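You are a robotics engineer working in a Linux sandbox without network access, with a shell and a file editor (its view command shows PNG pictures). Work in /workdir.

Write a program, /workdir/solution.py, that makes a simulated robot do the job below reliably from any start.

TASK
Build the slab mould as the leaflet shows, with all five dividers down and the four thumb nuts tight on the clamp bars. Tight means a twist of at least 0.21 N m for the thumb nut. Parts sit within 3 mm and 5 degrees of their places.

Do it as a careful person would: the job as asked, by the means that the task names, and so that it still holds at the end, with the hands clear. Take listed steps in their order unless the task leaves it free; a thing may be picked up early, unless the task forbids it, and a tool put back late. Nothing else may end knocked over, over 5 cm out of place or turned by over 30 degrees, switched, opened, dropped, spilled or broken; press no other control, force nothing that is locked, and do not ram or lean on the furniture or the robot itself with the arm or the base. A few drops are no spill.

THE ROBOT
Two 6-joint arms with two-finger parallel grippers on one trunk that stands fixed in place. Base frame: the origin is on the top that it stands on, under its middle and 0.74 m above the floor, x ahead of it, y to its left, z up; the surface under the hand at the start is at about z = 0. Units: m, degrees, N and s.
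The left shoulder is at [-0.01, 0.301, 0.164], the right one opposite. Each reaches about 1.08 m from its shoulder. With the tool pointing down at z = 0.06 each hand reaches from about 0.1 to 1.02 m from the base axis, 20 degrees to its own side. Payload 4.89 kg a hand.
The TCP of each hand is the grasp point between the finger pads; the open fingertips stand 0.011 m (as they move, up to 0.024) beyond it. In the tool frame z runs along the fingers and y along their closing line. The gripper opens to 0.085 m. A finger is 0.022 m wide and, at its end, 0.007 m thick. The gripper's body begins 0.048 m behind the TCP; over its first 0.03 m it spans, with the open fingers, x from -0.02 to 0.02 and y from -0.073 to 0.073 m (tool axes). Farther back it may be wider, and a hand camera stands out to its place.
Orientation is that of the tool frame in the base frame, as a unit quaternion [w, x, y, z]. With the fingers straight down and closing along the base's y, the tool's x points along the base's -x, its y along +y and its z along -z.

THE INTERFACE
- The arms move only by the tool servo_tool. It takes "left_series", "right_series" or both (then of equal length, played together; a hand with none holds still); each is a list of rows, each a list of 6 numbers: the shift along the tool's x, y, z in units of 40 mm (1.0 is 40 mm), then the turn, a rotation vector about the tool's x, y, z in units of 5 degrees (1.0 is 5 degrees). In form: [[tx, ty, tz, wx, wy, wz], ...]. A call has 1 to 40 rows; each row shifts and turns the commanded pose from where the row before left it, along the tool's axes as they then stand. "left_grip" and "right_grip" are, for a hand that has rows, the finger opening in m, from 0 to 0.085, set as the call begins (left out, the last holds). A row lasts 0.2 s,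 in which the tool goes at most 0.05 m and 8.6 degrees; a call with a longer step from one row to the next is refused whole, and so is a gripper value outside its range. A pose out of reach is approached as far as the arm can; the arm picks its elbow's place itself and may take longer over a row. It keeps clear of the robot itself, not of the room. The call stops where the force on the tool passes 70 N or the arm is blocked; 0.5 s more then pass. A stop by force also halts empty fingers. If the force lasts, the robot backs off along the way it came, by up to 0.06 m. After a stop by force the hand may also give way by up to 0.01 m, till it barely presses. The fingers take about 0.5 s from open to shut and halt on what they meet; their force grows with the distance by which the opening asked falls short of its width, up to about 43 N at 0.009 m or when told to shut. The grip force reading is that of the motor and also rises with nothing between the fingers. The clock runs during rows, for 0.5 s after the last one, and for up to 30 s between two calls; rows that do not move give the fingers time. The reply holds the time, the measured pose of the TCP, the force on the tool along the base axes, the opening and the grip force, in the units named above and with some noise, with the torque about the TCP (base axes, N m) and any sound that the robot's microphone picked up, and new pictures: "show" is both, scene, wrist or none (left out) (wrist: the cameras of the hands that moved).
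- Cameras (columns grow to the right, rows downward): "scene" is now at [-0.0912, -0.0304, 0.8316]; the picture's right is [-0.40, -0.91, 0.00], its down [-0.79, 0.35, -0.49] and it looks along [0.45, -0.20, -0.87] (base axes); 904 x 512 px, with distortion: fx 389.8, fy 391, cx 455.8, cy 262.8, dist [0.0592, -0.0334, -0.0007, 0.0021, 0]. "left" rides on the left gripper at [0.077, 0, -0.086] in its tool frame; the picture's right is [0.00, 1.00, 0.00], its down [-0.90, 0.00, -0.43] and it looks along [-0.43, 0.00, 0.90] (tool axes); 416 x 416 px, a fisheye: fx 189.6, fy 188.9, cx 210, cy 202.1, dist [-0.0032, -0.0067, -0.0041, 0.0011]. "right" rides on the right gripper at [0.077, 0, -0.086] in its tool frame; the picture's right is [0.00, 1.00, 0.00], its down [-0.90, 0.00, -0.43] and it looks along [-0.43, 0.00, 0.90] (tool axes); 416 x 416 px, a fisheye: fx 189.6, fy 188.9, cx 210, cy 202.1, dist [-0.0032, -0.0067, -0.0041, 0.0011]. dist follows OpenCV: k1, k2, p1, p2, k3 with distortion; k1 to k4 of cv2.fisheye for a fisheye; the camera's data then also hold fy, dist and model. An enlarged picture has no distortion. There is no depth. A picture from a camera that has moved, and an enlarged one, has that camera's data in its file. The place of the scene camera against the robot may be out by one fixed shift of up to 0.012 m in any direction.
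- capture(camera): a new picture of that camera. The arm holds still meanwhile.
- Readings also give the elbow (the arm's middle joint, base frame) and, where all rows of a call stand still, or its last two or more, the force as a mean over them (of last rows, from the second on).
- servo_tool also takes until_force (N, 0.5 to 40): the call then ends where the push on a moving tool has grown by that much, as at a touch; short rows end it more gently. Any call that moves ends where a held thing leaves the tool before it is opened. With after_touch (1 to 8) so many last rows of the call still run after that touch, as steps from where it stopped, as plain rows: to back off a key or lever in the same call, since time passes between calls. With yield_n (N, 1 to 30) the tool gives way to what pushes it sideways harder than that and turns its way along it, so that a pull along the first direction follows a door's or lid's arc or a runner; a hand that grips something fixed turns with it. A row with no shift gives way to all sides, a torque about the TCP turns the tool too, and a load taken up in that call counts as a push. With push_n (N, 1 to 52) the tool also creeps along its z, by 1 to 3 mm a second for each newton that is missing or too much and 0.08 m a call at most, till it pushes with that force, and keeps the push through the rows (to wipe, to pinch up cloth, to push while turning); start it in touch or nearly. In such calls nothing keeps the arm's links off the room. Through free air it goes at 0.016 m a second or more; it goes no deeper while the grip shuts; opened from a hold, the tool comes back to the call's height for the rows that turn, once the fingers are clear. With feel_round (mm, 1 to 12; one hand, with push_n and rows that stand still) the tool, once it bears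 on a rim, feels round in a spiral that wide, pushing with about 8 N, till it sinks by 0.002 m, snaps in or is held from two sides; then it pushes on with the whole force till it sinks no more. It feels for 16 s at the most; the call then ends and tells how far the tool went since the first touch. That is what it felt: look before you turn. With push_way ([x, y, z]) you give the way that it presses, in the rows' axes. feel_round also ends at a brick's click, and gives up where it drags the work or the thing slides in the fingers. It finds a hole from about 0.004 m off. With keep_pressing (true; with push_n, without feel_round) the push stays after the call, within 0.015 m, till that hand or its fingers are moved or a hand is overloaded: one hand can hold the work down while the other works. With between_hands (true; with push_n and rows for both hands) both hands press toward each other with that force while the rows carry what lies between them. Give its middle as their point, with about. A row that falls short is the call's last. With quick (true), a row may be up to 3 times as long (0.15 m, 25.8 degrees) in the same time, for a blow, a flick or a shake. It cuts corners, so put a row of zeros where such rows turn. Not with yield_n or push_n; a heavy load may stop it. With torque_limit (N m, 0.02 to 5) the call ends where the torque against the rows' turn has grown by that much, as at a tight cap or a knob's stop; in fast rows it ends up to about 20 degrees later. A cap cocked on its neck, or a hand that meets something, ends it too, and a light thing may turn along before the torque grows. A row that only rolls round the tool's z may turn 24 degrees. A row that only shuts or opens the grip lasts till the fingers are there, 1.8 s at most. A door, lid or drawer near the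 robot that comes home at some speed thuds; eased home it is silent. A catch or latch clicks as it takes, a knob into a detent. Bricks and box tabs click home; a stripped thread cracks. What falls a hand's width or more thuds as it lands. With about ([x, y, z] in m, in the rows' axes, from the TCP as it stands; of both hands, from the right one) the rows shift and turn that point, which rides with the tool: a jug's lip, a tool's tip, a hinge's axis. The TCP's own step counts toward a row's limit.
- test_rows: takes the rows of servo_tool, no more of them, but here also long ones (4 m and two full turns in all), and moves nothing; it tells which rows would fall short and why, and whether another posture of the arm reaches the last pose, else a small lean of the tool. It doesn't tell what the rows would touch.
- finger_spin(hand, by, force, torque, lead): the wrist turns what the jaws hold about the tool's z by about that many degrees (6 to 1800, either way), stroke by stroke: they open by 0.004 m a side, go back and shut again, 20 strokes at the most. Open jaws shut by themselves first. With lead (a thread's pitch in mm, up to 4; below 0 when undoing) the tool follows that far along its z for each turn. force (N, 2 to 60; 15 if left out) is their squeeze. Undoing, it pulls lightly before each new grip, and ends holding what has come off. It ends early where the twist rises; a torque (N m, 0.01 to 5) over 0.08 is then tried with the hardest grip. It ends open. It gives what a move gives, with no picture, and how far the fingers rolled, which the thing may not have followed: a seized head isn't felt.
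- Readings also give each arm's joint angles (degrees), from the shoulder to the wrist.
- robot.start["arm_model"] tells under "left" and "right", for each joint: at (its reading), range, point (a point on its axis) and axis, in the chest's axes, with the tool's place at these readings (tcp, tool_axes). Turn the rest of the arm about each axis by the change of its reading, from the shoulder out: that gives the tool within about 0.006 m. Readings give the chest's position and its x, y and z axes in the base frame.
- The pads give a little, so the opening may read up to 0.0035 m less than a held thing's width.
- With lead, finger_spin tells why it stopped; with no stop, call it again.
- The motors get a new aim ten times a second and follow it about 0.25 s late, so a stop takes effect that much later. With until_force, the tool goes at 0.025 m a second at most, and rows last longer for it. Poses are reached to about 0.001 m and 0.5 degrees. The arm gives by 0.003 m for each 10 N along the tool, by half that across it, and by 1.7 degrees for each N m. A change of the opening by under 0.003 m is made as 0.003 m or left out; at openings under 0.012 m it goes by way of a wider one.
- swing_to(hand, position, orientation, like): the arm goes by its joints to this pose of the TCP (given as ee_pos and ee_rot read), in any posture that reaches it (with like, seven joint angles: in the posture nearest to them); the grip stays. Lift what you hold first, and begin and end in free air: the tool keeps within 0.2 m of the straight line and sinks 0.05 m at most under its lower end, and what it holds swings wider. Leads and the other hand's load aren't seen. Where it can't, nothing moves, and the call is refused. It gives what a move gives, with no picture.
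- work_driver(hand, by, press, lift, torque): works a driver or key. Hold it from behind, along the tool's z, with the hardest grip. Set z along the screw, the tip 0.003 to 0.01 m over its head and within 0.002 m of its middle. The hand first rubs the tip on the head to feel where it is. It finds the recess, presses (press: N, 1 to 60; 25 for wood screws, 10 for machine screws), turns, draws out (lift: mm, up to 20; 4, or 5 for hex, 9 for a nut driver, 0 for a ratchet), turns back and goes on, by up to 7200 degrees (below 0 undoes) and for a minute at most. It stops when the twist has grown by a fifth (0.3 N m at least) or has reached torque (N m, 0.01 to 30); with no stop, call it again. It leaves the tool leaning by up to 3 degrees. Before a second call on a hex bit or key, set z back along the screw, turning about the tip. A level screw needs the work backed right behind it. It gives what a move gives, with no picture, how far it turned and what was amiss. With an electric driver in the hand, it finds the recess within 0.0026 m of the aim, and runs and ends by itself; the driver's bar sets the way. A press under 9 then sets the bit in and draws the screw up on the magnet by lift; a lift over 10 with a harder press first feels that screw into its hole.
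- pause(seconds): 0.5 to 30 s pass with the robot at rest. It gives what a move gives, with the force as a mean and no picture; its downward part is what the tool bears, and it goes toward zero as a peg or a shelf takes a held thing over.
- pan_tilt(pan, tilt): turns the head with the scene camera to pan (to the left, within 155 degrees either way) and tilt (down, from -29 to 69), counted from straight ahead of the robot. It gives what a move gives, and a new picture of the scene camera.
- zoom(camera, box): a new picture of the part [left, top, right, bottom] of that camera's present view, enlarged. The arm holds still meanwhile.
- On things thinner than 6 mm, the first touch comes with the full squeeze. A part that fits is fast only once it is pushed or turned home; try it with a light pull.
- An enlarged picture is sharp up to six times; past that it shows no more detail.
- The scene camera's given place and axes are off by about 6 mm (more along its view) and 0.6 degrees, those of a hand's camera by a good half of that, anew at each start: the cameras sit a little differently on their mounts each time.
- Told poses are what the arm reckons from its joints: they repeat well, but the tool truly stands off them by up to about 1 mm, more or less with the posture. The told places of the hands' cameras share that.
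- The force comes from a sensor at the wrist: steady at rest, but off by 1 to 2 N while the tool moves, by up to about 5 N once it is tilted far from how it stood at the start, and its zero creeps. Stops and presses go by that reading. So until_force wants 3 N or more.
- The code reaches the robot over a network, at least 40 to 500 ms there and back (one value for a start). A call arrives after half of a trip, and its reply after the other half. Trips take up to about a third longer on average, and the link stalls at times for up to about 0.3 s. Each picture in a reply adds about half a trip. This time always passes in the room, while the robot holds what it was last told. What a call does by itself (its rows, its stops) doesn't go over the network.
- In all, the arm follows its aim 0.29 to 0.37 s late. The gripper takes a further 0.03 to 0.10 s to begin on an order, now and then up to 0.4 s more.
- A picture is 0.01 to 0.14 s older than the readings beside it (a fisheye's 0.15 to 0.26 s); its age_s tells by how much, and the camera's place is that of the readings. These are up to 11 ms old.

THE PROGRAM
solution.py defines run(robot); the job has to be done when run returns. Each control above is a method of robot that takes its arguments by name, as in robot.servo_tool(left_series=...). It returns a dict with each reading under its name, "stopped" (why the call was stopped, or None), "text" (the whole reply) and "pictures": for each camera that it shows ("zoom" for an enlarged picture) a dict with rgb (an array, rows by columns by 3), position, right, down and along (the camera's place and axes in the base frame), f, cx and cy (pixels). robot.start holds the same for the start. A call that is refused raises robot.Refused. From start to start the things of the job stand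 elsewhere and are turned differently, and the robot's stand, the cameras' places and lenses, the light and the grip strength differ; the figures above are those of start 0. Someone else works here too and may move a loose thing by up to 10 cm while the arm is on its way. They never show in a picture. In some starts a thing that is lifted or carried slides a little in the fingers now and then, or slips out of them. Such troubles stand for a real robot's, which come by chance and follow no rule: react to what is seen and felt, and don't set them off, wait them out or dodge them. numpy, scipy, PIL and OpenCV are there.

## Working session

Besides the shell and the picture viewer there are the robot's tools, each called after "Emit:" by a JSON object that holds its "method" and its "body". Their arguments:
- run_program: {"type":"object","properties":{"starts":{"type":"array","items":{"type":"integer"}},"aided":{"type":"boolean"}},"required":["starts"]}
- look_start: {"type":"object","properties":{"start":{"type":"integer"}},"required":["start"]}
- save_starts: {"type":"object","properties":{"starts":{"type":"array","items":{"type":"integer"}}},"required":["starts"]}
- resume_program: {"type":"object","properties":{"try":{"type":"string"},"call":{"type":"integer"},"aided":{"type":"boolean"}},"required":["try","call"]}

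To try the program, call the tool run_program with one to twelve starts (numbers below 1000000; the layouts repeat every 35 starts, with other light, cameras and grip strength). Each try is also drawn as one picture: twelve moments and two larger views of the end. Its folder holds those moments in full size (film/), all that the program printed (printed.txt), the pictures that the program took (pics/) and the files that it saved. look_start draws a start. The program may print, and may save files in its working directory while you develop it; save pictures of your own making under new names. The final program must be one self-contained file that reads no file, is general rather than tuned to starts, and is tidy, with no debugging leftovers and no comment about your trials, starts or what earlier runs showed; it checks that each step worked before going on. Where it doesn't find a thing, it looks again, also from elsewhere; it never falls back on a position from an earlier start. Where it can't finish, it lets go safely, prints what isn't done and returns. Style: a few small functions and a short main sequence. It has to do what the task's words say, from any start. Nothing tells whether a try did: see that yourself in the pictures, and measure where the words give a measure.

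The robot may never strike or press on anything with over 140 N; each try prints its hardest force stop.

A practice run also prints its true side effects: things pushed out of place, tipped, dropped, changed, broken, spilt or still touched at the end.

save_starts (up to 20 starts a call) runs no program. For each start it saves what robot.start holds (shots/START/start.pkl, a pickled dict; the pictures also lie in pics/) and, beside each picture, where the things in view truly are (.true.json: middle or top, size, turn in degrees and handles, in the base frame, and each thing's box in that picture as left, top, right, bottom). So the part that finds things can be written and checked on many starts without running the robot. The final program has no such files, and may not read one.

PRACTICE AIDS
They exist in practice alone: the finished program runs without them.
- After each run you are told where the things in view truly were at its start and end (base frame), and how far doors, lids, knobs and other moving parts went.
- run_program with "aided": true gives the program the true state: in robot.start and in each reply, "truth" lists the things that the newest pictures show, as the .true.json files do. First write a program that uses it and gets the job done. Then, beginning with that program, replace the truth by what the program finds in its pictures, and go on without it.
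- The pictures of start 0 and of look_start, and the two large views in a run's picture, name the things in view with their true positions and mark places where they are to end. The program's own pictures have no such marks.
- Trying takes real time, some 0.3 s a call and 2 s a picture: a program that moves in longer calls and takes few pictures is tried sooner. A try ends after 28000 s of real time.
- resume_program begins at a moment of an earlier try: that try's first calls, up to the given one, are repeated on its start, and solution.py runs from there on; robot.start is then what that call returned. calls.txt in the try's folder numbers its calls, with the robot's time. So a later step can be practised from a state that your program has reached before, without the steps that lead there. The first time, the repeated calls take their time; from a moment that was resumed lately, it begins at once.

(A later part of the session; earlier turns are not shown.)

```bash
cd /workdir; cat src/30_arm.py src/35_bench.py src/40_plan.py
```

```text
# ---------------------------------------------------------------- driving an arm

TOOL = np.diag([-1., 1., -1., 1.])


class Trouble(Exception):
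    """A step did not go as it should."""


class NoWay(Trouble):
    """An arm cannot get where it is needed."""


def between(A, B, step=.048, turn=8.3):
    """Poses along the straight way from A to B, B included."""
    spin = Rotation.from_matrix(A[:3, :3].T @ B[:3, :3]).as_rotvec()
    count = int(max(1, np.ceil(gap(A, B)[0] / step), np.ceil(np.degrees(norm(spin)) / turn)))
    return [frame(A[:3, :3] @ Rotation.from_rotvec(spin * s).as_matrix(), A[:3, 3] + (B - A)[:3, 3] * s)
            for s in np.arange(1, count + 1) / count]


class Arm:
    """One arm with its gripper and camera. aim is the commanded pose of the hand, pose the measured one."""

    def __init__(self, robot, side, readings):
        self.robot, self.side, self.readings, self.other = robot, side, readings, None
        self.linkage = Linkage(np.add(readings["arm_model"][side]["point"][0], readings["chest position"]))
        self.aim = self.pose
        self.bracket = inv(self.pose) @ camera_pose(readings["pictures"][side])
        self.mount = np.eye(4)    # where the camera truly is, from where it is told to be
        self.calibrated = False
        self.held, self.hold = None, None    # the part in the fingers and its pose in the hand's frame
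        self.errand = None    # what is to be done with that part

    def reading(self, name):
        return np.array(self.readings[f"{self.side}_{name}"], float)

    @property
    def pose(self):
        w, x, y, z = self.reading("ee_rot")
        return frame(Rotation.from_quat([x, y, z, w]).as_matrix(), self.reading("ee_pos")) @ TOOL

    @property
    def opening(self):
        return float(np.clip(self.reading("gripper_width"), 0, .085))

    @property
    def load(self):
        return carried(self.hold, part_balls(self.held.kind, .003)) if self.held else NO_LOAD

    def feels(self, kind):
        """Whether the fingers stand as far apart as such a part is wide."""
        return max(kind.width - .004, .0012) < self.opening < kind.width + .004

    def body(self):
        return np.r_[self.linkage.balls([self.pose], self.opening)[0][0], self.linkage.column]

    def rows(self, poses):
        steps = [TOOL @ inv(A) @ B @ TOOL for A, B in zip([self.aim, *poses], poses)]
        return [[*map(float, S[:3, 3] / .04), *map(float, Rotation.from_matrix(S[:3, :3]).as_rotvec(degrees=True) / 5)]
                for S in steps]

    def follow(self, poses, grip=None, **options):
        """Send the hand through the poses. Returns why it stopped early, or None."""
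        if grip is not None:
            options[f"{self.side}_grip"] = float(min(grip, .085))
        for i in range(0, len(poses), 40):
            start, end = self.aim, poses[i:i + 40][-1]
            reply = self.robot.servo_tool(**{f"{self.side}_series": self.rows(poses[i:i + 40])}, **options)
            self.readings.update(reply)
            stop = reply["stopped"] or ("out of reach" if "out of reach" in reply["text"] else None)
            if stop and "row's line" in stop:
                way = (end - start)[:3, 3]
                self.aim = pose(*way * (way @ (self.pose - end)[:3, 3]) / (way @ way + 1e-12)) @ end
            else:
                self.aim = self.pose if stop or "push_n" in options else end
            if stop:
                return stop
        return None

    def move(self, *goals, rest=0, **options):
        poses = [T for A, B in zip([self.aim, *goals], goals) for T in between(A, B)]
        return self.follow(poses + poses[-1:] * rest, **options)

    def grip(self, opening):
        self.follow([self.aim], grip=opening)

    def look(self):
        """A picture taken with the hand at rest."""
        self.follow([self.aim], show="wrist")
        view = View(self.readings["pictures"][self.side], self)
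        shift, turn = gap(view.hand, self.aim)
        if shift > 1.5 * MM or turn > .6:
            self.aim = view.hand
        return view

    def zoom(self, view, point, half=35):
        u, v = np.clip(view.project(point), half, np.array(view.rgb.shape[1::-1]) - half).astype(int).tolist()
        reply = self.robot.zoom(camera=self.side, box=[u - half, v - half, u + half, v + half])
        return View(reply["pictures"]["zoom"], self)


# ---------------------------------------------------------------- what is known of the table

VOXEL, GRID_CORNER, GRID_SHAPE = .01, np.array([-.1, -1.1, .005]), (90, 200, 30)


def clutter_distance(views, boxes):
    """For each voxel over the table, how far it is from coloured things other than the boxes."""
    index = np.indices(GRID_SHAPE[:2] + (14,)).reshape(3, -1).T
    for view in views:
        index = index[view.sample(view.tints["coloured"], GRID_CORNER + index * VOXEL) != 0]
    points, votes = GRID_CORNER + index * VOXEL, 0
    for view in views:
        eye = view.camera[:3, 3]
        known = hidden(eye, 2 * points - eye, [(T, half + .012) for T, half in boxes])
        votes = votes + (view.sample(view.tints["coloured"], points) == 1) * ~known
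    free = np.ones(GRID_SHAPE, bool)
    free[tuple(index[votes >= 3].T)] = free[-1, -1, 0] = False
    return distance_transform_edt(free) * VOXEL


class Bench:
    """The arms, the base, the parts, the walls and whatever else is in the way."""

    def __init__(self, robot):
        self.readings = dict(robot.start)
        left, right = self.arms = [Arm(robot, side, self.readings) for side in ("left", "right")]
        left.other, right.other = right, left
        self.base, self.parts, self.room, self.clutter = None, [], [], np.ones(GRID_SHAPE)
        self.lost = []       # parts that have fallen, at their last known poses
        self.found = None    # the one of them that has just been seen, while room is made round it
        self.rack = {}       # for each divider, the piece of the rack that it stood in
        self.bumps = []      # boxes for unseen things that a hand has met
        self.mistakes = []   # places where a closer look showed no part
        self.setbacks = 0    # how many steps in a row have gone wrong
        self.rounds, self.ready = itertools.count(), False

    def loose(self, kind=None):
        return [part for part in self.parts if part.seat is None and kind in (None, part.kind)]

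    def built(self, kind=None):
        return [part for part in self.parts if part.seat is not None and kind in (None, part.kind)]

    def open_slots(self, kind):
        return [slot for slot in range(kind.count) if slot not in [part.slot for part in self.built(kind)]]

    def move_base(self, T):
        self.base.pose = T
        for part in self.built():
            part.pose = T @ part.seat

    def put(self, part, T):
        part.pose = T
        if part.kind.foot and T[2, 3] > .003:
            self.rack[part] = T @ pose(z=.012 - part.kind.foot), np.array([.05, .0165, .012])

    def lose(self, part):
        """Note that it is no longer known how a part lies."""
        part.slot = part.seat = None
        if part in self.parts:
            self.parts.remove(part)
            self.lost.append(part)

    def surroundings(self, *but):
        """Boxes of everything but the mould, held parts and the parts named."""
        but = [*but, *(arm.held for arm in self.arms)]
        return [part.box for part in self.loose() + [self.found] if part and part not in but] + self.room + [*self.rack.values()]

    def boxes(self, *but):
        if not self.base:
            return []
        studs = [(self.base.pose @ pose(x, y, STUD_TOP / 2), np.array([.004, .004, STUD_TOP / 2])) for x, y, _ in STUDS]
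        return self.surroundings(*but) + studs + [part.box for part in [self.base] + self.built() if part not in but]

    def from_clutter(self, points):
        index = np.clip(np.round((points - GRID_CORNER) / VOXEL).astype(int), 0, np.array(GRID_SHAPE) - 1)
        return self.clutter[tuple(np.moveaxis(index, -1, 0))]

    def overlap(self, balls, boxes):
        """How deep balls cut into the boxes or into the clutter, for each pose."""
        clutter = balls[..., 3] + VOXEL - self.from_clutter(balls[..., :3])
        return np.maximum(box_overlap(balls, boxes + self.bumps) + MM, clutter.max(-1))

    def vacant(self, kind, T, *but):
        """Whether a part could stand there, with all else where it is."""
        return box_overlap(carried([T], part_balls(kind) * [1, 1, 1, 0]), [
            (S, half + .004) for S, half in self.room + [p.box for p in [self.base] + self.parts if p not in but]])[0] < 0

    def enter(self, kind, found):
        """Add the missing parts of a kind from its sightings, those last that have proved wrong before."""
        found = [(sum(gap(T, wrong)[0] < .02 for wrong in self.mistakes), T) for T in found]
        for mistakes, T in sorted(found, key=lambda f: f[0]):
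            if mistakes < 2 and sum(part.kind is kind for part in self.parts) < kind.count and self.vacant(kind, T):
                self.parts.append(Part(kind, T))
                self.put(self.parts[-1], T)

    def take_stock(self, views):
        """Find all loose parts anew."""
        self.parts = self.built() + [arm.held for arm in self.arms if arm.held]
        self.bumps, self.rack = [], {part: box for part, box in self.rack.items() if part in self.parts}
        for kind in ORDER:
            if sum(part.kind is kind for part in self.parts) < kind.count:
                self.enter(kind, standing_nuts(views, self.boxes()) if kind is NUT
                           else standing_boards(views, kind, self.room, self.boxes()))
        clutter = clutter_distance(views, self.boxes())
        self.clutter = np.maximum(clutter, self.clutter) if self.ready else clutter    # what has fallen since is no clutter

    def confirm(self, view, part, doubt=.006, least=.77):
        """Measure a loose part where it is thought to be. Returns whether it is there."""
        T, share = locate(view, part.kind, part.pose, self.boxes(part), doubt)
        if share > .77:
            self.put(part, T)
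        return share > least

    def track(self, view, part):
        """Find a loose part that may have been moved. Returns whether it was found."""
        found = [T for trust, T in spot(view, part.kind, self.room, part.pose[2, 3])
                 if trust > .6 and gap(T, part.pose)[0] < .16
                 and all(gap(T, other.pose)[0] > .012 for other in self.parts if other is not part)
                 and self.vacant(part.kind, T, *self.loose())]
        if found:
            T = min(found, key=lambda T: gap(T, part.pose)[0])
            turned = part.kind not in (SIDE, END) and gap(T, part.pose)[1] > 90
            self.put(part, T @ pose(yaw=180 * turned))
        return bool(found) and self.confirm(view, part, .002)

    def review(self, view, but=None):
        """Bring the loose parts that a close picture shows well up to date."""
        for part in self.loose():
            points = apply(part.pose, part.kind.edges[:, 2])
            if part is not but and norm((part.pose - view.told)[:2, 3]) < .18 and view.sees(points, self.boxes(part)).mean() > .7:
                self.confirm(view, part) or self.track(view, part)

    def refresh(self, view, target):
        """Bring a part and its neighbours up to date. Returns whether the part is there."""
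        self.review(view, target)
        return self.track(view, target) or target.kind is NUT and self.confirm(view, target)

    def measure_mould(self, view, boxes=(), doubt=0.):
        """Measure where the mould stands, then each board on it. Returns the share of its edges that is borne out."""
        edges = np.concatenate([BASE.edges, STUD_TIPS] + [apply(part.seat, part.marks(view)) for part in self.built()])
        T, share = fit([view], edges, self.base.pose, dict(x=.005, y=.005, z=.0005, yaw=2), self.boxes() + list(boxes),
                       dict(x=doubt, y=doubt, yaw=300 * doubt) if doubt else None)
        if share > .7:
            self.move_base(T)
            for part in self.built(SIDE) + self.built(END) + self.built(LONG):
                S, good = fit([view], part.marks(view), part.pose, dict(x=.001, y=.001, yaw=.25),
                              self.boxes() + list(boxes), dict(x=.004, y=.0015))
                if good > .7:
                    part.seat = inv(T) @ S
            self.move_base(raised(T, -T[2, 3]))
        return share

    def track_mould(self, view, boxes=()):
        """Find the mould, which may have been moved. Returns whether it was found."""
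        before = self.base.pose
        if self.measure_mould(view, boxes) > .8 or self.measure_mould(view, boxes, .012) > .75:
            return True
        guesses = [T for _, T in spot(view, BASE)] + [
            T @ inv(part.seat) for part in self.built(SIDE) for _, T in spot(view, SIDE, foot=BASE.height)]
        for T in guesses:
            self.move_base(T @ pose(yaw=180 * (gap(T, before)[1] > 90)))
            if gap(T, before)[0] < .2 and self.measure_mould(view, boxes, .004) > .8:
                return True
        self.move_base(before)
        return False


# ---------------------------------------------------------------- ways through the air

TOO_RISKY = 3.    # a cost of 1 stands for touching, and each further 1 for a millimetre of overlap
CRUISE = .125     # the height at which a hand or its load passes over the things on the table
HIGH = .38        # the height of a hand that looks over the table or waits


def price(depth, margin):
    return np.clip(1 + depth / margin, 0, 1) + np.maximum(depth, 0) / MM


def risk(bench, arm, hands, opening, load=NO_LOAD, part=None, margin=.005, others=None):
    """The cost of each pose of a hand. With a part named, that part and the load may touch things."""
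    balls, own = arm.linkage.balls(hands, opening, load)
    others = arm.other.linkage.column if others is None else others
    things = bench.overlap(balls[:, len(load) if part else 0:], bench.boxes(part))
    return np.maximum(price(things, margin), price(3 * np.maximum(own, ball_overlap(balls, others) + .008), .075))


def around(arm, radius, bearing, z, yaw, pitch=0., roll=0.):
    """A hand's pose, given from the arm's column."""
    x, y, _ = arm.linkage.shoulder
    return pose(x + radius * np.cos(np.radians(bearing)), y + radius * np.sin(np.radians(bearing)), z, yaw, pitch, roll)


def polar(arm, T):
    """The arguments of around for a pose, with the yaw unwound as the wrist has it."""
    x, y, _ = T[:3, 3] - arm.linkage.shoulder
    _, pitch, roll = Rotation.from_matrix(T[:3, :3]).as_euler("ZYX", degrees=True)
    yaw = arm.linkage.heading(T) + arm.linkage.twist(T)
    return np.array([np.hypot(x, y), np.degrees(np.arctan2(y, x)), T[2, 3], yaw, pitch, roll])


def ways(arm, start, goal, height):
    """Ways from start to goal, the plainest first: up, round the arm's column, down."""
    a, b = polar(arm, start), polar(arm, goal)
    for extra, radius, early in itertools.product((0, .08, .2, .35), (None, .36, .43, .5, .28), (None, 1, 0)):
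        stops = np.array([a, a, a, a, b, b, b, b])
        stops[1:7, 2] = np.maximum(stops[1:7, 2], height + extra)
        if radius:
            stops[2:6, 0] = radius
        if early is not None:
            stops[3:5, 3:] = (b if early else a)[3:]
        way = []
        for p, q in zip(stops, stops[1:]):
            out, turn, up = (q - p)[:3]
            count = int(np.ceil(max(norm([out, np.radians(turn) * max(p[0], q[0]), up]) / .047, norm((q - p)[3:]) / 8)))
            way += [around(arm, *p + (q - p) * (i + 1) / count) for i in range(count)]
        yield way or [goal]


def route(bench, arm, start, goal, opening, load=NO_LOAD, others=None):
    """The safest way from start to goal, as (cost, poses)."""
    hang = max([TIP] + [T[2, 3] - z + r - .005 for T in (start, goal) for *_, z, r in carried(T, load)])
    first, last = risk(bench, arm, [start, goal], opening, load, margin=.025, others=others)
    best = np.inf, np.inf, None
    for way in ways(arm, start, goal, CRUISE + hang):
        dense = [T for A, B in zip([start, *way], way) for T in between(A, B, .025, 9)]
        costs = risk(bench, arm, dense, opening, load, margin=.025, others=others)
        score = costs.max() + .3 * costs.mean() + .004 * len(way)
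        if score < best[0]:
            best = score, costs.max(), way
        if costs.max() < max(first, last, .2) + .1:
            break
    return max(last, best[1] - max(0, first - 1)), best[2]


def stand_aside(bench, arm, swept):
    """Move the idle arm out of the space (balls) that the other one needs."""
    swept = swept[np.unique(np.round(swept / .02), axis=0, return_index=True)[1]]
    spots = np.array([arm.aim] + [around(arm, radius, bearing, z, bearing - 20 * arm.linkage.sign)
                                  for radius in (.3, .42) for bearing in range(-100, 101, 10) for z in (HIGH, .62)])
    crowding = price(ball_overlap(arm.linkage.balls(spots, arm.opening, arm.load)[0], swept) + .008, .04)
    costs = crowding + risk(bench, arm, spots, arm.opening, arm.load, margin=.03) + norm(
        spots[:, :3, 3] - arm.aim[:3, 3], axis=1) / 2
    if crowding[0] < .2:
        return
    for i in np.argsort(costs)[:30]:
        if i == 0:
            break
        cost, way = route(bench, arm, arm.aim, spots[i], arm.opening, arm.load, arm.other.body())
        if cost < TOO_RISKY:
            travel(arm, way)
            break


def travel(arm, way, **options):
    stop = arm.move(*way, **options)
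    if stop:
        raise Trouble(f"the {arm.side} arm was stopped on its way ({stop})")


def go(bench, arm, goal, then=(), grip=None, alone=True):
    """Take a hand to a pose in free air; if alone, with the other arm clear of that and of the poses that follow."""
    opening, limit = max(arm.opening, grip or 0), TOO_RISKY + max(0, bench.setbacks - 2)
    cost, way = route(bench, arm, arm.aim, goal, opening, arm.load)
    if cost < limit:
        if alone:
            stand_aside(bench, arm.other, arm.linkage.balls([*way, *then], opening, arm.load)[0].reshape(-1, 4))
        cost, way = route(bench, arm, arm.aim, goal, opening, arm.load, arm.other.body())
    if cost >= limit:
        raise NoWay(f"the {arm.side} arm has no free way")
    stop = arm.move(*way, grip=grip)
    if stop and "left the tool" not in stop:
        bench.bumps.append((arm.pose @ pose(z=.12), np.array([.01, .01, .12])))
    if stop:
        raise Trouble(f"the {arm.side} arm was stopped on its way ({stop})")


# ---------------------------------------------------------------- choosing grips

LOOK, LOOK_OPENING = .085, .06    # how far back from its grip a hand looks at a part, and how wide open
THIN = .005    # parts lower than this are gripped with the fingertips resting on what they lie on
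TIPPING = {NUT_ON_SIDE: (45, 0, .006), NUT_ON_HEAD: (36, .0045, .003)}    # the hand's lean; the knob's place on the pads
Grip = namedtuple("Grip", "cost arm part hand opening hold")    # hand: its pose in the part's frame; hold: the reverse
Plan = namedtuple("Plan", "cost grip slot turn opening")


def holds(kind, leaning=False, makeshift=False):
    """Ways to hold a part, as (cost, pose of the hand in the part's frame). Makeshift ones serve only to take it
    out of a tight spot."""
    if kind in TIPPING:
        full, aside, depth = TIPPING[kind]
        return [(2.5 * (lean < full), pose(z=kind.step[2, 3], pitch=lean) @ pose(-aside * np.sign(lean), 0, TIP - depth, flip))
                for lean in (full, 0, 18, -18, -36) for flip in (0, 180)]
    offsets = [x for x in (0, .029, -.029, .056, -.056, .075, -.075) if abs(x) < (.3 + .05 * leaning) * kind.length]
    pitches = (0, 12, -12, 24, -24, 36, -36) if makeshift or leaning and kind is not NUT else (0,)
    rolls = (0, 6, -6, 12, -12) if makeshift and kind in (BAR, NUT) else (0,)
    flips, z = ((0,), .012) if kind is NUT else ((0, 180), max(kind.height - .014, .0105))
    if kind in LYING.values():
        z, pitches = (z - .004, pitches) if kind.height > THIN else (.0065, (0,))
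    found = []
    for x, flip, pitch, roll in itertools.product(offsets, flips, pitches, rolls):
        hand = pose(x, 0, z + (.15 * abs(pitch) + .25 * abs(roll)) * MM, flip, pitch, roll) @ pose(z=TIP - .008)
        end = apply(inv(hand), (kind.length / 2 * (1 if flip else -1), 0, kind.height)) - EYE
        blind = kind.foot > 0 and end[0] < .6 * end[2]    # the divider's end would be out of the camera's sight
        found.append((abs(x) / .05 + abs(pitch - 3) / 25 + abs(roll) / 8 + 1.5 * blind, hand))
    return found


def site_costs(bench, arm, part, hands):
    """Cost and finger opening for each pose of a hand that takes or leaves a part."""
    hands, width = np.array(hands), part.kind.width
    openings = width + np.array([.014, .007] if width > .01 else [.014])
    low = np.array([risk(bench, arm, hands, opening, part=part) + .4 * i for i, opening in enumerate(openings)])
    back = [risk(bench, arm, hands @ pose(z=z), opening, part=part)
            for z, opening in ((.025, openings[-1]), (LOOK, LOOK_OPENING))]
    return np.max([low.min(0), *back], 0) + abs(arm.linkage.twist(hands)) / 400, openings[low.argmin(0)]


def grips(bench, arm, part, options):
    """The best grip on a part for each way to hold it."""
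    spins = [pose(yaw=yaw) for yaw in (range(0, 360, 15) if part.kind in (NUT, NUT_ON_HEAD) else (0,))]
    hands = np.array([[spin @ G for spin in spins] for _, G in options])
    costs, openings = [a.reshape(hands.shape[:2]) for a in site_costs(bench, arm, part, part.pose @ hands.reshape(-1, 4, 4))]
    return [Grip(cost + costs[i, j], arm, part, hands[i, j], openings[i, j], inv(G))
            for i, (j, (cost, G)) in enumerate(zip(costs.argmin(1), options))]


def easy_grips(bench, part, arms):
    """The grips by which a part can be got hold of at all, the best first."""
    found = [grip for arm in arms for grip in grips(bench, arm, part, holds(part.kind, True, True))]
    return sorted((grip for grip in found if grip.cost < 2 * TOO_RISKY), key=lambda grip: grip.cost)


def plans(bench, arm, parts, slots, leaning):
    """For each part and slot, the ways in which an arm can take the one to the other."""
    kind = parts[0].kind
    options = holds(kind, leaning)
    turns = {SIDE: (0,), END: (0,), NUT: range(0, 360, 20)}.get(kind, (0, 180))
    takes = {part: grips(bench, arm, part, options) for part in parts}
    for slot in slots:
        ends = [(i, turn) for i in range(len(options)) for turn in turns]
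        seat = bench.base.pose @ SEATS[kind][slot]
        costs, openings = site_costs(bench, arm, Part(kind, seat), [seat @ pose(yaw=turn) @ options[i][1] for i, turn in ends])
        if kind is NUT:    # the hand needs room to turn on clockwise
            costs += np.mean([np.minimum(np.roll(costs, step), 3) for step in range(1, 9)], 0)
        for part, ((i, turn), cost, opening) in itertools.product(parts, zip(ends, costs, openings)):
            distance = gap(arm.aim, part.pose)[0] + gap(part.pose, seat)[0]
            yield Plan(takes[part][i].cost + cost + distance / 3, takes[part][i], slot, turn, opening)


def over(T):
    return raised(T, CRUISE - T[2, 3])


def carrying_cost(bench, grip, T):
    """What it costs, beyond the grips, to carry a part to a pose."""
    arm, part = grip.arm, grip.part
    load = carried(grip.hold, part_balls(part.kind))
    start, goal = part.pose @ grip.hand @ pose(z=LOOK), over(T) @ inv(grip.hold)
    ends = risk(bench, arm, [goal, T @ inv(grip.hold)] + [start] * (not arm.held), part.kind.width, load, part).max()
    return max(0, (ends if ends > TOO_RISKY else max(ends, route(bench, arm, start, goal, part.kind.width, load)[0])) - .8)


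def best_plan(bench, parts, slots, arms, upright=False):
    """The next part to build in, chosen so that the other parts of its kind can follow."""
    best = {}
    for leaning in (False, True):
        found = sorted((plan for arm in arms for plan in plans(bench, arm, parts, slots, leaning)), key=lambda p: p.cost)
        for pair in itertools.product(parts, slots):
            for plan in [plan for plan in found if (plan.grip.part, plan.slot) == pair][:12]:
                if pair in best and plan.cost > best[pair].cost - .2:
                    break
                if plan.cost < 2 * TOO_RISKY:
                    seat = bench.base.pose @ SEATS[parts[0].kind][plan.slot] @ pose(yaw=plan.turn)
                    plan = plan._replace(cost=plan.cost + carrying_cost(bench, plan.grip, seat))
                best[pair] = min(best.get(pair, plan), plan, key=lambda p: p.cost)
        table = [[min(best[part, slot].cost, 8 + best[part, slot].cost / 1e3) for slot in slots] for part in parts]
        chosen = [best[parts[i], slots[j]] for i, j in zip(*linear_sum_assignment(table))]
        if max(plan.cost for plan in chosen) < 2 or upright or parts[0].kind is NUT:
            break
    return min(chosen, key=lambda plan: plan.cost)
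```

```bash
cd /workdir; cat src/50_job.py src/60_main.py
```

```text
# ---------------------------------------------------------------- taking and leaving parts

def inspect(bench, grip):
    """Look closely at a part from above its grip, and from higher up if it is not there."""
    arm, part, hand = grip.arm, grip.part, grip.part.pose @ grip.hand
    go(bench, arm, hand @ pose(z=LOOK), then=[hand], grip=LOOK_OPENING)
    if not (bench.refresh(arm.look(), part)
            or any(bench.refresh(view, part) for view in peek(bench, arm, [hand @ pose(z=z) for z in (.22, .15)]))):
        bench.parts.remove(part)
        bench.mistakes.append(part.pose)
        raise Trouble(f"a {part.kind.name} is not where it was seen")


def straddle(bench, grip):
    """Bring the open fingers down on both sides of a part. Returns the picture from there."""
    arm, hand = grip.arm, grip.part.pose @ grip.hand
    if gap(arm.aim, hand @ pose(z=LOOK))[0] > .01 or gap(arm.aim, hand)[1] > 5:
        go(bench, arm, hand @ pose(z=LOOK), then=[hand])
    travel(arm, [hand @ pose(z=.04)], grip=grip.opening, rest=1)
    scant = grip.part.kind.height < THIN or abs(grip.hand[2, 1]) > .15    # then the fingertips go down till they touch
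    arm.move(hand @ pose(z=-.008 * scant), until_force=6)
    view = arm.look()
    if (view.hand - hand)[2, 3] > .003:
        bench.bumps += [(view.hand @ pose(0, s * (grip.opening / 2 + .004), -TIP - .005), np.full(3, .005)) for s in (-1, 1)]
        raise Trouble(f"the fingers met something beside a {grip.part.kind.name}")
    return view


def pinch(grip):
    grip.arm.grip(0)
    if not grip.arm.feels(grip.part.kind):
        grip.arm.grip(max(grip.opening, grip.arm.opening + .007))
        raise Trouble(f"the fingers did not close on a {grip.part.kind.name}")
    return grip.arm.look()


def lift(arm):
    """Lift a part from between its neighbours, stopping if it snags."""
    travel(arm, [arm.aim @ pose(z=LOOK)], until_force=12)


def take(bench, grip, errand):
    """Grip a part, lift it clear and do the errand with it."""
    arm, part, before = grip.arm, grip.part, grip.part.pose
    view = straddle(bench, grip)
    if part not in bench.lost and not (bench.confirm(view, part, .003, .45 if part.kind.foot else .65)
                                       and gap(part.pose, before)[0] < .005):
        raise Trouble(f"a {part.kind.name} has moved")
    x, _, z = (inv(view.hand) @ part.pose)[:3, 3]
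    view = pinch(grip)
    arm.held, arm.hold, arm.errand = part, frame(grip.hold[:3, :3], (x, grip.hold[1, 3], z)), errand
    if part.kind is NUT:
        arm.hold = inv(view.hand) @ held_nut(arm, view)[0]
    lift(arm)
    errand()


def let_go(arm, opening):
    """Open the fingers and draw back to where the hand can look."""
    arm.grip(opening)
    arm.held = arm.errand = None
    travel(arm, [arm.aim @ pose(z=.045)])
    travel(arm, [arm.aim @ pose(z=LOOK - .045)], grip=LOOK_OPENING)


def height_over(arm, T):
    return (arm.pose @ arm.hold - T)[2, 3]


def sink(arm, T, force):
    """Lower the held part to a little under the height of a pose. Returns whether it was stopped."""
    stop = arm.move(raised(arm.aim, -height_over(arm, T) - .004), until_force=force)
    arm.look()
    if not arm.feels(arm.held.kind):
        raise Trouble(f"a {arm.held.kind.name} has left the fingers")
    return bool(stop)


# ---------------------------------------------------------------- making room

def touch_down(bench, arm, T):
    """Carry the held part to a place on the table and press it flat there."""
    go(bench, arm, over(T) @ inv(arm.hold), then=[T @ inv(arm.hold)])
    travel(arm, [raised(T, .05) @ inv(arm.hold)])
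    sink(arm, raised(T, -.012), 8)


def set_down(bench, grip, T):
    """Stand the held part on the table."""
    touch_down(bench, grip.arm, T)
    bench.put(grip.part, T)
    if grip.part.kind.foot:    # a divider is steadied between nearly shut fingers till it has stopped rocking
        grip.arm.follow([grip.arm.aim] * 10, grip=grip.part.kind.width + .003)
    let_go(grip.arm, grip.part.kind.width + .014)


def free_spots(bench, grip, keep_out=(), suits=lambda T: True):
    """Places on the table to which a grip can take its part, the roomy and near ones first."""
    part, yaws = grip.part, (yaw_of(grip.part.pose @ grip.hand @ grip.hold), *range(0, 360, 30))
    for room, step in ((.033, .05), (.016, .03)):
        spots = np.array([pose(x, y, 0, yaw) for x in np.arange(.15, .65, step) for y in np.arange(-.9, .39, step) for yaw in yaws])
        spots = spots[bench.overlap(carried(spots, part_balls(part.kind, room)), bench.boxes(part) + list(keep_out)) < 0]
        costs = site_costs(bench, grip.arm, part, spots @ inv(grip.hold))[0] if len(spots) else np.empty(0)
        order = np.argsort(costs + 2 * norm((spots - part.pose)[:, :2, 3], axis=1))
        spots = spots[order[costs[order] < 1]]
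        spots = spots[np.sort(np.unique(spots[:, :2, 3], axis=0, return_index=True)[1])]
        yield from (T for T in itertools.islice(filter(suits, spots[:60]), 12) if carrying_cost(bench, grip, T) < 1.5)


def put_aside(bench, grip):
    """Stand the held part on the table where it can be gripped afresh."""
    def handy(T):
        return any(other.cost < 1.5 for other in easy_grips(bench, Part(grip.part.kind, T), bench.arms))
    grip.arm.hold, grip.part.pose = grip.hold, grip.arm.aim @ pose(z=-LOOK) @ grip.hold
    T = next(free_spots(bench, grip._replace(hand=inv(grip.hold)), suits=handy), None)
    if T is None:
        raise NoWay(f"no room to put a {grip.part.kind.name} down")
    set_down(bench, grip, T)


def move_aside(bench, part, **wishes):
    """Take a loose part to a roomy place. Returns whether there was a way to."""
    def choice(arms):
        return next(((grip, T) for arm in arms for grip in easy_grips(bench, part, [arm])[:3]
                     for T in free_spots(bench, grip, **wishes)), (None, None))
    grip, T = choice(sorted(bench.arms, key=lambda arm: polar(arm, part.pose)[0]))
    if grip:
        inspect(bench, grip)
        grip, T = choice([grip.arm])
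    if grip:
        take(bench, grip, lambda: set_down(bench, grip, T))
    return bool(grip)


def relay(bench, part):
    """Move a part to where one of the arms can take it on to its seat. Returns whether there was a way to."""
    def serves(T):
        before, part.pose = part.pose, T
        cost = best_plan(bench, [part], bench.open_slots(part.kind), bench.arms, upright=True).cost
        part.pose = before
        return cost < TOO_RISKY
    return move_aside(bench, part, suits=serves)


def cramping(bench, bases):
    """For poses of the base: by how much the mould would be too near the robot for the arms to turn and reach."""
    points = carried(bases, np.c_[np.r_[STUDS, STUDS * [1, 0, 1]], np.zeros(8)])[..., :2]
    limits = [((0, 0), .12)] + [(arm.linkage.shoulder[:2] + offset, radius) for arm in bench.arms
                                for offset, radius in (((0, 0), .215), ((.165, -.035 * arm.linkage.sign), .074))]
    return sum(np.maximum(radius - norm(points - centre, axis=-1).min(-1), 0) for centre, radius in limits)


def slides(bench, movable):
    """Less cramped poses to which the mould can slide, the best first, as (way, movable parts that lie in it)."""
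    base = bench.base.pose
    outline = np.c_[BASE.edges[::2, 2] * [1, 1, .5], np.full(len(BASE.edges[::2]), .012)]
    steps = np.array(list(itertools.product(np.arange(-.06, .25, .015), np.arange(-.1, .45, .02), range(-90, 91, 15))))
    goals = np.array([pose(x, y) @ base @ pose(yaw=yaw) for x, y, yaw in steps])
    gains = cramping(bench, base) - cramping(bench, goals)
    feet = np.array([POLE[0]] + [arm.linkage.column[-1] for arm in bench.arms])

    def meets(poses, boxes):
        balls = carried([base, *poses], outline)
        depths = [box_overlap(balls, [box]) for box in boxes] + [bench.overlap(balls, []), ball_overlap(balls, feet)]
        return np.any([depth[1:] > max(0, depth[0] + MM) for depth in depths], 0)
    order = np.argsort(norm(steps * [1, 1, .002], axis=1) - 20 * gains)
    goals = goals[order[gains[order] >= min(.008, cramping(bench, base))]]
    for goal in goals[~meets(goals, bench.surroundings(*movable))]:
        way = between(base, goal, .015, 5)
        if not meets(way, bench.surroundings(*movable)).any():
            yield way, [part for part in movable if meets(way, [part.box]).any()]


def slide(bench, grip, goal):
    """Drag the mould by a side board to a pose."""
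    arm, handle, before = grip.arm, grip.part.seat @ grip.hand, bench.base.pose
    way = [T @ handle for T in between(before, goal)]
    go(bench, arm, before @ handle @ pose(z=LOOK), then=[before @ handle, *way], grip=LOOK_OPENING)
    if not bench.track_mould(arm.look()) or gap(before, bench.base.pose)[0] > .006:
        raise Trouble("the mould is not where it was")
    straddle(bench, grip)
    pinch(grip)
    handle = inv(bench.base.pose) @ arm.aim
    arm.follow([T @ handle for T in between(bench.base.pose, goal, .008, 2)], until_force=35)
    moved = arm.pose @ inv(handle)
    bench.move_base(pose(*moved[:2, 3], 0, yaw_of(moved)))
    let_go(arm, grip.opening)
    bench.track_mould(arm.look())


def make_room(bench, urgent):
    """Slide a mould that stands too near the robot away from it; only if that ends the squeeze, unless it is
    urgent. Returns whether anything was moved."""
    base = bench.base.pose
    if cramping(bench, base) < (.001 if urgent else .008) or not bench.built(SIDE):
        return False
    handles = sorted((grip for part in bench.built(SIDE) for grip in easy_grips(bench, part, bench.arms)[:12]),
                     key=lambda grip: grip.cost)
    near = min(bench.arms, key=lambda arm: polar(arm, base)[0])

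    def can_drag(grip, T):
        bench.move_base(T)
        cost = site_costs(bench, grip.arm, grip.part, [grip.part.pose @ grip.hand])[0][0]
        bench.move_base(base)
        return cost < 1.5 and (grip.arm is near or cramping(bench, T) < cramping(bench, base) + .01)
    for movable in [bench.loose(NUT)] + bool(urgent) * [[part for part in bench.loose() if not part.kind.foot]]:
        for way, blocking in itertools.islice(slides(bench, movable), 30):
            if not urgent and cramping(bench, way[-1]) > .004:
                break
            grip = next((grip for grip in handles if all(can_drag(grip, T) for T in way[::-3])), None)
            if grip and not blocking:
                slide(bench, grip, way[-1])
                return True
            if grip and move_aside(bench, blocking[0], keep_out=[BASE.box(T) for T in way]):
                return True
    return False


# ---------------------------------------------------------------- building parts in

def stripe_end(view, start, end, flanked):
    """The point between start and end at which a divider's upper edge fades, and how sharply it does."""
    points = np.linspace(start, end, 300)
    aside = np.outer([-3.8, -1.3, -1, 0, 1, 1.3, 3.8], view.hand[:3, 1] * MM)
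    colour = cv2.remap(view.image, np.float32(view.project(points[:, None] + aside)), None, cv2.INTER_LINEAR,
                       borderMode=cv2.BORDER_REPLICATE)
    colour = cv2.blur(colour, (1, 7))
    middle = colour[:, 1:6].mean(1)
    contrast = norm(flanked * colour[:, ::6] - middle[:, None], axis=2).min(1)
    drop = np.minimum(contrast[:-8] - contrast[8:], norm(middle[:-8] - middle[8:], axis=1)) / (contrast[:-8] + 40)
    return points[drop.argmax() + 4], drop.max()


def held_divider(arm, view):
    """A held divider's pose: its height from where it passes between the pads, the rest from its near end."""
    kind = arm.held.kind
    T, share = fit([view], kind.edges, view.hand @ arm.hold, dict(y=.0005, yaw=.1), reaches=(2, 2))
    end = np.array([-np.sign(arm.hold[0, 0]) * kind.length / 2, 0, kind.height])
    a, b = apply(inv(view.hand) @ T, [end, end * [0, 0, 1]])
    pad, up = apply(view.hand, a + (b - a) * (-PAD - a[0]) / (b - a)[0]), view.hand[:3, 2]
    found, _ = stripe_end(arm.zoom(view, pad), pad - .015 * up, pad + .004 * up, False)
    if (found - pad) @ up < -.002:
        T = pose(*found - pad) @ T
    corner, out = apply(T, end - [0, 0, .002]), T[:3, 0] * np.sign(end[0])
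    if view.sees([corner])[0]:
        found, sharpness = stripe_end(arm.zoom(view, corner), corner - .014 * out, corner + .014 * out, True)
        T = pose(*(found - corner) * (sharpness > .2)) @ T
    return T, max(share, .6)


def held_nut(arm, view):
    return fit([view], NUT.edges, view.hand @ arm.hold, dict(x=.005, y=.001), search=dict(x=.008))


def held_solid(arm, view):
    """A held board's or bar's pose; its height and lean are changed only where it has clearly slid."""
    kind, T = arm.held.kind, view.hand @ arm.hold
    across = np.ptp(kind.edges[..., 0], axis=1) < .1 * MM
    edges = np.repeat(kind.edges, 1 + 2 * across * (kind is END), 0)
    spread = dict(x=.001, y=.0005, yaw=.3)
    best, share = fit([view], edges, T, spread, reaches=(3, 2, 2))
    for free, gain in ((dict(x=.0004, z=.002), .07), (dict(x=.003, z=.002, pitch=3), .15)):
        if share < 1 - gain:
            S, better = max((fit([view], edges, raised(T, -z * MM), {**spread, **free}, reaches=(4, 3, 2, 2))
                             for z in range(0, 15, 3)), key=lambda f: f[1] - 2 * gap(f[0], T)[0])
            if better > share + gain:
                best, share = S, better
    return best, share


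def measure_hold(arm, view):
    kind = arm.held.kind
    T, share = (held_nut if kind is NUT else held_divider if kind.foot else held_solid)(arm, view)
    if share < .6 or kind is NUT and gap(T, view.hand @ arm.hold)[0] > .0015:
        raise Trouble(f"the {kind.name} is not in the fingers as it was")
    arm.held.pose, arm.hold = T, inv(view.hand) @ T


def target(bench, kind, seat):
    """A seat's pose, shifted as the boards that are to guide the part's ends are shifted."""
    T, guides = bench.base.pose @ seat, bench.built(GUIDES.get(kind, BASE))
    if not guides:
        return T
    ends = []
    for end in (seat @ pose(-kind.length / 2), seat @ pose(kind.length / 2)):
        guide = min(guides, key=lambda part: gap(part.seat, end)[0])
        ends.append((inv(T) @ guide.pose @ inv(SEATS[guide.kind][guide.slot]) @ end)[:2, 3])
    return T @ pose(*np.mean(ends, 0), yaw=np.degrees((ends[1] - ends[0])[1] / kind.length))


def nudge(arm, hand, goal):
    """The step, out of those that the motors can make, that brings the held part's ends nearest to their goal."""
    head = pose(*hand[:3, 3], arm.readings["head pan, tilt"][0])
    need = inv(head) @ goal @ inv(hand @ arm.hold) @ head
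    steps = np.r_[need[:3, 3] / MM, 2 * Rotation.from_matrix(need[:3, :3]).as_euler("ZYX", degrees=True)]
    ends = [(s * arm.held.kind.length / 2, 0, 0) for s in (-1, 1)]
    near = [np.zeros(6)] + [np.round(steps) + (x, y, 0, yaw, 0, 0) for x, y, yaw in itertools.product((-1, 0, 1), repeat=3)]
    moves = [head @ pose(*step[:3] * MM, *step[3:] / 2) @ inv(head) for step in near]
    misses = [norm((apply(move @ hand @ arm.hold, ends) - apply(goal, ends)) * [1, 1, .2], axis=1).max() for move in moves]
    return None if misses[0] < max(.6 * MM, min(misses) + .25 * MM) and abs(steps[4:]).max() < 1 else moves[np.argmin(misses[1:]) + 1]


def line_up(bench, arm, seat, height):
    """Look from beside the seat, then bring the held part's underside to a height right over it."""
    above = raised(seat, STUD_TOP + .016 - seat[2, 3])
    places = sorted((above @ pose(y=y) for y in (-.04, .04)), key=lambda T: norm(T[:2, 3])) + [above]
    hands = bench.base.pose @ places @ inv(arm.hold)
    costs = np.maximum(risk(bench, arm, hands, arm.opening, arm.load, arm.held, others=arm.other.body()), 1)
    travel(arm, [hands[np.argmin(costs + [0, .1, 1])]])
    view = arm.look()
    measure_hold(arm, view)
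    if not bench.track_mould(view, [arm.held.box]):
        raise Trouble("the mould is not where it was")
    goal = raised(target(bench, arm.held.kind, seat), height - seat[2, 3])
    for _ in range(3):
        move = nudge(arm, view.hand, goal)
        if move is None:
            return
        travel(arm, [move @ arm.aim])
        view = arm.look()


def wiggle(arm, along, across, depth=.004, free_end=0, drift=0.):
    """Circle the held part while pressing it lightly down, so that it finds its way in. If one end (-1 or 1) is
    free already, the part swings about that end and drifts toward it."""
    part, length = arm.aim @ arm.hold @ pose(drift * free_end), arm.held.kind.length
    loop = [(along * np.cos(8 * s), across * np.sin(8 * s), depth * (s / 2 + 1 / 8)) for s in np.linspace(0, 1, 24)]
    arm.follow([part @ pose(x, y * (1 - abs(free_end) / 2), -z, -free_end * np.degrees(y / length)) @ inv(arm.hold)
                for x, y, z in loop + [(0, 0, depth * s / 8) for s in (5, 6, 8, 8, 8, 8)]])


def bearing(arm):
    """The upward force on the held part, and the torque about its underside that lifts its -x end."""
    part, sensor, force = arm.aim @ arm.hold, .125 * arm.aim[:3, 2], arm.reading("mean force")
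    at_sensor = arm.reading("moment") - np.cross(sensor, arm.reading("wrist_force"))
    return np.array([force[2], (at_sensor + np.cross(sensor + (arm.aim - part)[:3, 3], force)) @ part[:3, 1]])


def feel_in(arm, entry, grooved):
    """Lower the held part some way past the height of its entry, searching by feel where it comes to rest on that."""
    unloaded, radii = bearing(arm), [.0015, .003, .005]
    for level, least in ((pose(z=entry), 1.2), (pose(z=entry - .008), 2.2)):
        stopped = height_over(arm, level) > -.003 and sink(arm, level, 6)
        while stopped or (bearing(arm) - unloaded)[0] > least:
            if not radii:
                raise Trouble(f"a {arm.held.kind.name} does not find its way in")
            radius, tipping = radii.pop(0), (bearing(arm) - unloaded)[1]
            along, across, drift = (MM, radius + .5 * MM, .5 * radius + .5 * MM) if grooved else (radius, radius, 0)
            wiggle(arm, along, across, .004 if stopped else .0025, np.sign(tipping) * (abs(tipping) > .12), drift)
            stopped = arm.follow([arm.aim] * 2)


def lower_in(bench, arm, seat):
    """Lower the held part into its grooves or over its studs, till it goes no further."""
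    kind = arm.held.kind
    entry = RIM if kind in GUIDES else STUD_TOP
    line_up(bench, arm, seat, entry + .005)
    feel_in(arm, entry, kind in GUIDES)
    for force, slack in ((7, .0035), (12, .0035), (18, .012)):
        sink(arm, seat, force)
        if height_over(arm, seat) < slack:
            return
        wiggle(arm, .0015, .0015)
    raise Trouble(f"a {kind.name} does not go down")


def start_nut(bench, arm, seat):
    """Set the held nut on the tip of its stud."""
    top = pose(z=STUD_TOP)
    line_up(bench, arm, seat, STUD_TOP + .005)
    sink(arm, raised(top, -.005), 4)
    for search in ({}, dict(feel_round=3)):
        arm.follow([arm.aim] * 5, push_n=8, **search)
        if height_over(arm, top) < -.004:
            return
    raise Trouble("a thumb nut does not find its stud")


def spin_tight(arm):
    """Spin the nut between the fingers down. Returns whether it took the full twist."""
    for _ in range(9):
        arm.readings.update(arm.robot.finger_spin(hand=arm.side, by=1800, lead=LEAD, torque=TWIST))
        arm.aim = arm.pose
        if arm.readings["stopped"]:
            return "rose to the torque" in arm.readings["stopped"]
    return False


def press_home(arm, part):
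    """Press on a built part with shut fingers, from a little above it. Returns how much too high it stands."""
    def excess():
        tips = apply(arm.pose, [(x, y, .0013 - TIP) for x in (-.011, .011) for y in (-.007, .007)])
        return tips[:, 2].min() - part.pose[2, 3] - part.kind.height
    travel(arm, [arm.aim @ pose(y=.0035)], grip=0, rest=2)
    for force in (8, 20):
        arm.move(raised(arm.aim, -excess() - .006), until_force=force)
        arm.follow([arm.aim])
        found = excess()
        if found < .002:
            break
    return found


def take_back(bench, plan, hand):
    """Grip a part that has stuck too high in the mould where it was let go, to stand it on the table again."""
    arm = plan.grip.arm
    travel(arm, [raised(hand, .05)], grip=plan.opening, rest=2)
    travel(arm, [hand], until_force=6)
    pinch(plan.grip)
    arm.held, arm.errand = plan.grip.part, lambda: put_aside(bench, plan.grip)


def secure(bench, plan, hand):
    """Tighten a part if it is a nut, then feel whether it is down."""
    arm, part = plan.grip.arm, plan.grip.part
    if gap(arm.aim, hand)[0] > .01:
        go(bench, arm, hand @ pose(z=LOOK), then=[hand], grip=plan.opening)
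    if part.kind is NUT:
        travel(arm, [raised(hand, .003)], until_force=8)
    tight = part.kind is not NUT or spin_tight(arm)
    travel(arm, [raised(arm.aim if part.kind is NUT else hand, .035)])
    excess = press_home(arm, part)
    if not (tight and abs(excess) < .0025):
        if tight or excess < -.0025 or bench.setbacks > 1:
            arm.errand = None
            bench.lose(part)
            if excess > 0 and part.kind is not NUT:
                take_back(bench, plan, hand)
        raise Trouble(f"a {part.kind.name} does not sit as it should")
    arm.errand = None
    travel(arm, [raised(arm.aim, .01), raised(arm.aim, .01) @ pose(z=LOOK - .03)], grip=LOOK_OPENING)
    bench.track_mould(arm.look())


def build_in(bench, plan):
    """Take the held part to its seat and see that it sits there."""
    arm, part = plan.grip.arm, plan.grip.part
    seat = SEATS[part.kind][plan.slot] @ pose(yaw=plan.turn)
    hands = [bench.base.pose @ seat @ pose(yaw=turn) @ inv(arm.hold) for turn in ((0, -50, -100, -150) if part.kind is NUT else (0,))]
    go(bench, arm, bench.base.pose @ over(seat) @ inv(arm.hold), then=hands)
    arm.errand = lambda: put_aside(bench, plan.grip)
    (start_nut if part.kind is NUT else lower_in)(bench, arm, seat)
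    part.slot, part.seat, part.pose = plan.slot, seat, bench.base.pose @ seat
    arm.grip(plan.opening)
    hand = arm.aim
    arm.held, arm.errand = None, lambda: secure(bench, plan, hand)
    arm.errand()


# ---------------------------------------------------------------- the job

MOST_STEPS, MOST_SETBACKS = 90, 10


def get_ready(bench):
    """Find the base and the walls, calibrate the hand cameras and find the parts."""
    views = look_round(bench)
    bench.move_base(next(iter(sightings(views, BASE)), bench.base.pose))
    calibrate_hands(bench)
    bench.room = find_room(views, bench.base.pose)
    bench.take_stock(views)
    bench.ready = True


def add_part(bench, kind):
    """Build in the next part of a kind, or first make the room that this needs."""
    calibrate_hands(bench)
    plan = best_plan(bench, bench.loose(kind), bench.open_slots(kind), bench.arms)
    part, awkward = plan.grip.part, plan.cost > TOO_RISKY
    if make_room(bench, awkward) or awkward and relay(bench, part):
        return
    if kind is LONG:    # a held long divider hides one of the boards that guide it
        survey(bench, END)
    if plan.grip.cost < 2 * TOO_RISKY:
        inspect(bench, plan.grip)
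        plan = best_plan(bench, [part], [plan.slot], [plan.grip.arm])
    elif not easy_grips(bench, part, bench.arms):
        bench.mistakes.append(part.pose)
        bench.lose(part)
    if plan.cost > 2 * TOO_RISKY:
        raise NoWay(f"no grip on a {kind.name}")
    take(bench, plan.grip, lambda: build_in(bench, plan))


def next_step(bench):
    """What is to be done next, as a function, or None when the mould is built."""
    errands = [arm.errand for arm in bench.arms if arm.errand]
    kind = next((kind for kind in ORDER if bench.open_slots(kind)), None)
    if errands or not kind:
        return errands[0] if errands else None
    if not bench.ready:
        return lambda: get_ready(bench)
    if bench.lost and (bench.setbacks < 4 or not bench.loose(kind)):
        return lambda: recover(bench, max(bench.lost, key=lambda part: part.kind.standing is kind))
    return lambda: (add_part if bench.loose(kind) else look_again)(bench, kind)


def back_off(bench):
    """After trouble: lift the hands clear, and note a part that has left the fingers or has to be let go."""
    for arm in bench.arms:
        lowest = height_over(arm, pose()) if arm.held else arm.pose[2, 3] - TIP
        clear = raised(arm.aim, CRUISE - lowest)
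        snagged = lowest < CRUISE - .01 and arm.move(clear, until_force=15)
        if arm.held and (snagged or not arm.feels(arm.held.kind)):
            arm.held.pose = arm.pose @ arm.hold
            bench.lose(arm.held)
            arm.grip(arm.held.kind.width + .01)
            arm.held = arm.errand = None
            if snagged:
                arm.move(clear, until_force=15)


def clear_hands(bench):
    """Put down what a hand still holds, and take both hands up and away from the work."""
    for arm in bench.arms:
        if arm.held:
            with suppress(Trouble):
                put_aside(bench, Grip(0, arm, arm.held, inv(arm.hold), 0, arm.hold))
        if arm.held:
            with suppress(Trouble):
                go(bench, arm, around(arm, .4, *polar(arm, arm.aim)[1:]))
            arm.move(raised(arm.aim, -height_over(arm, pose())), until_force=5)
            arm.grip(arm.opening + .01)
            arm.held = None
            arm.move(arm.aim @ pose(z=LOOK), until_force=15)
        with suppress(Trouble):
            go(bench, arm, raised(arm.aim, max(0, .28 - arm.aim[2, 3])))


def report(bench):
    missing = [f"{len(bench.open_slots(kind))} x {kind.name}" for kind in ORDER if bench.open_slots(kind)]
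    if missing:
        print("Not done. Still to be built in:", ", ".join(missing))
    elif any(arm.errand for arm in bench.arms):
        print("Not done. The last thumb nut is not known to be tight.")
    else:
        print("Done. All boards, dividers and bars are down, and the four thumb nuts are tight.")


def run(robot):
    bench = Bench(robot)
    for step in itertools.islice(iter(lambda: next_step(bench), None), MOST_STEPS):
        try:
            step()
            bench.setbacks = 0
        except (Trouble, robot.Refused) as trouble:
            bench.setbacks += 1
            back_off(bench)
            if bench.setbacks == MOST_SETBACKS:
                print("Giving up:", trouble)
                break
    clear_hands(bench)
    report(bench)
```

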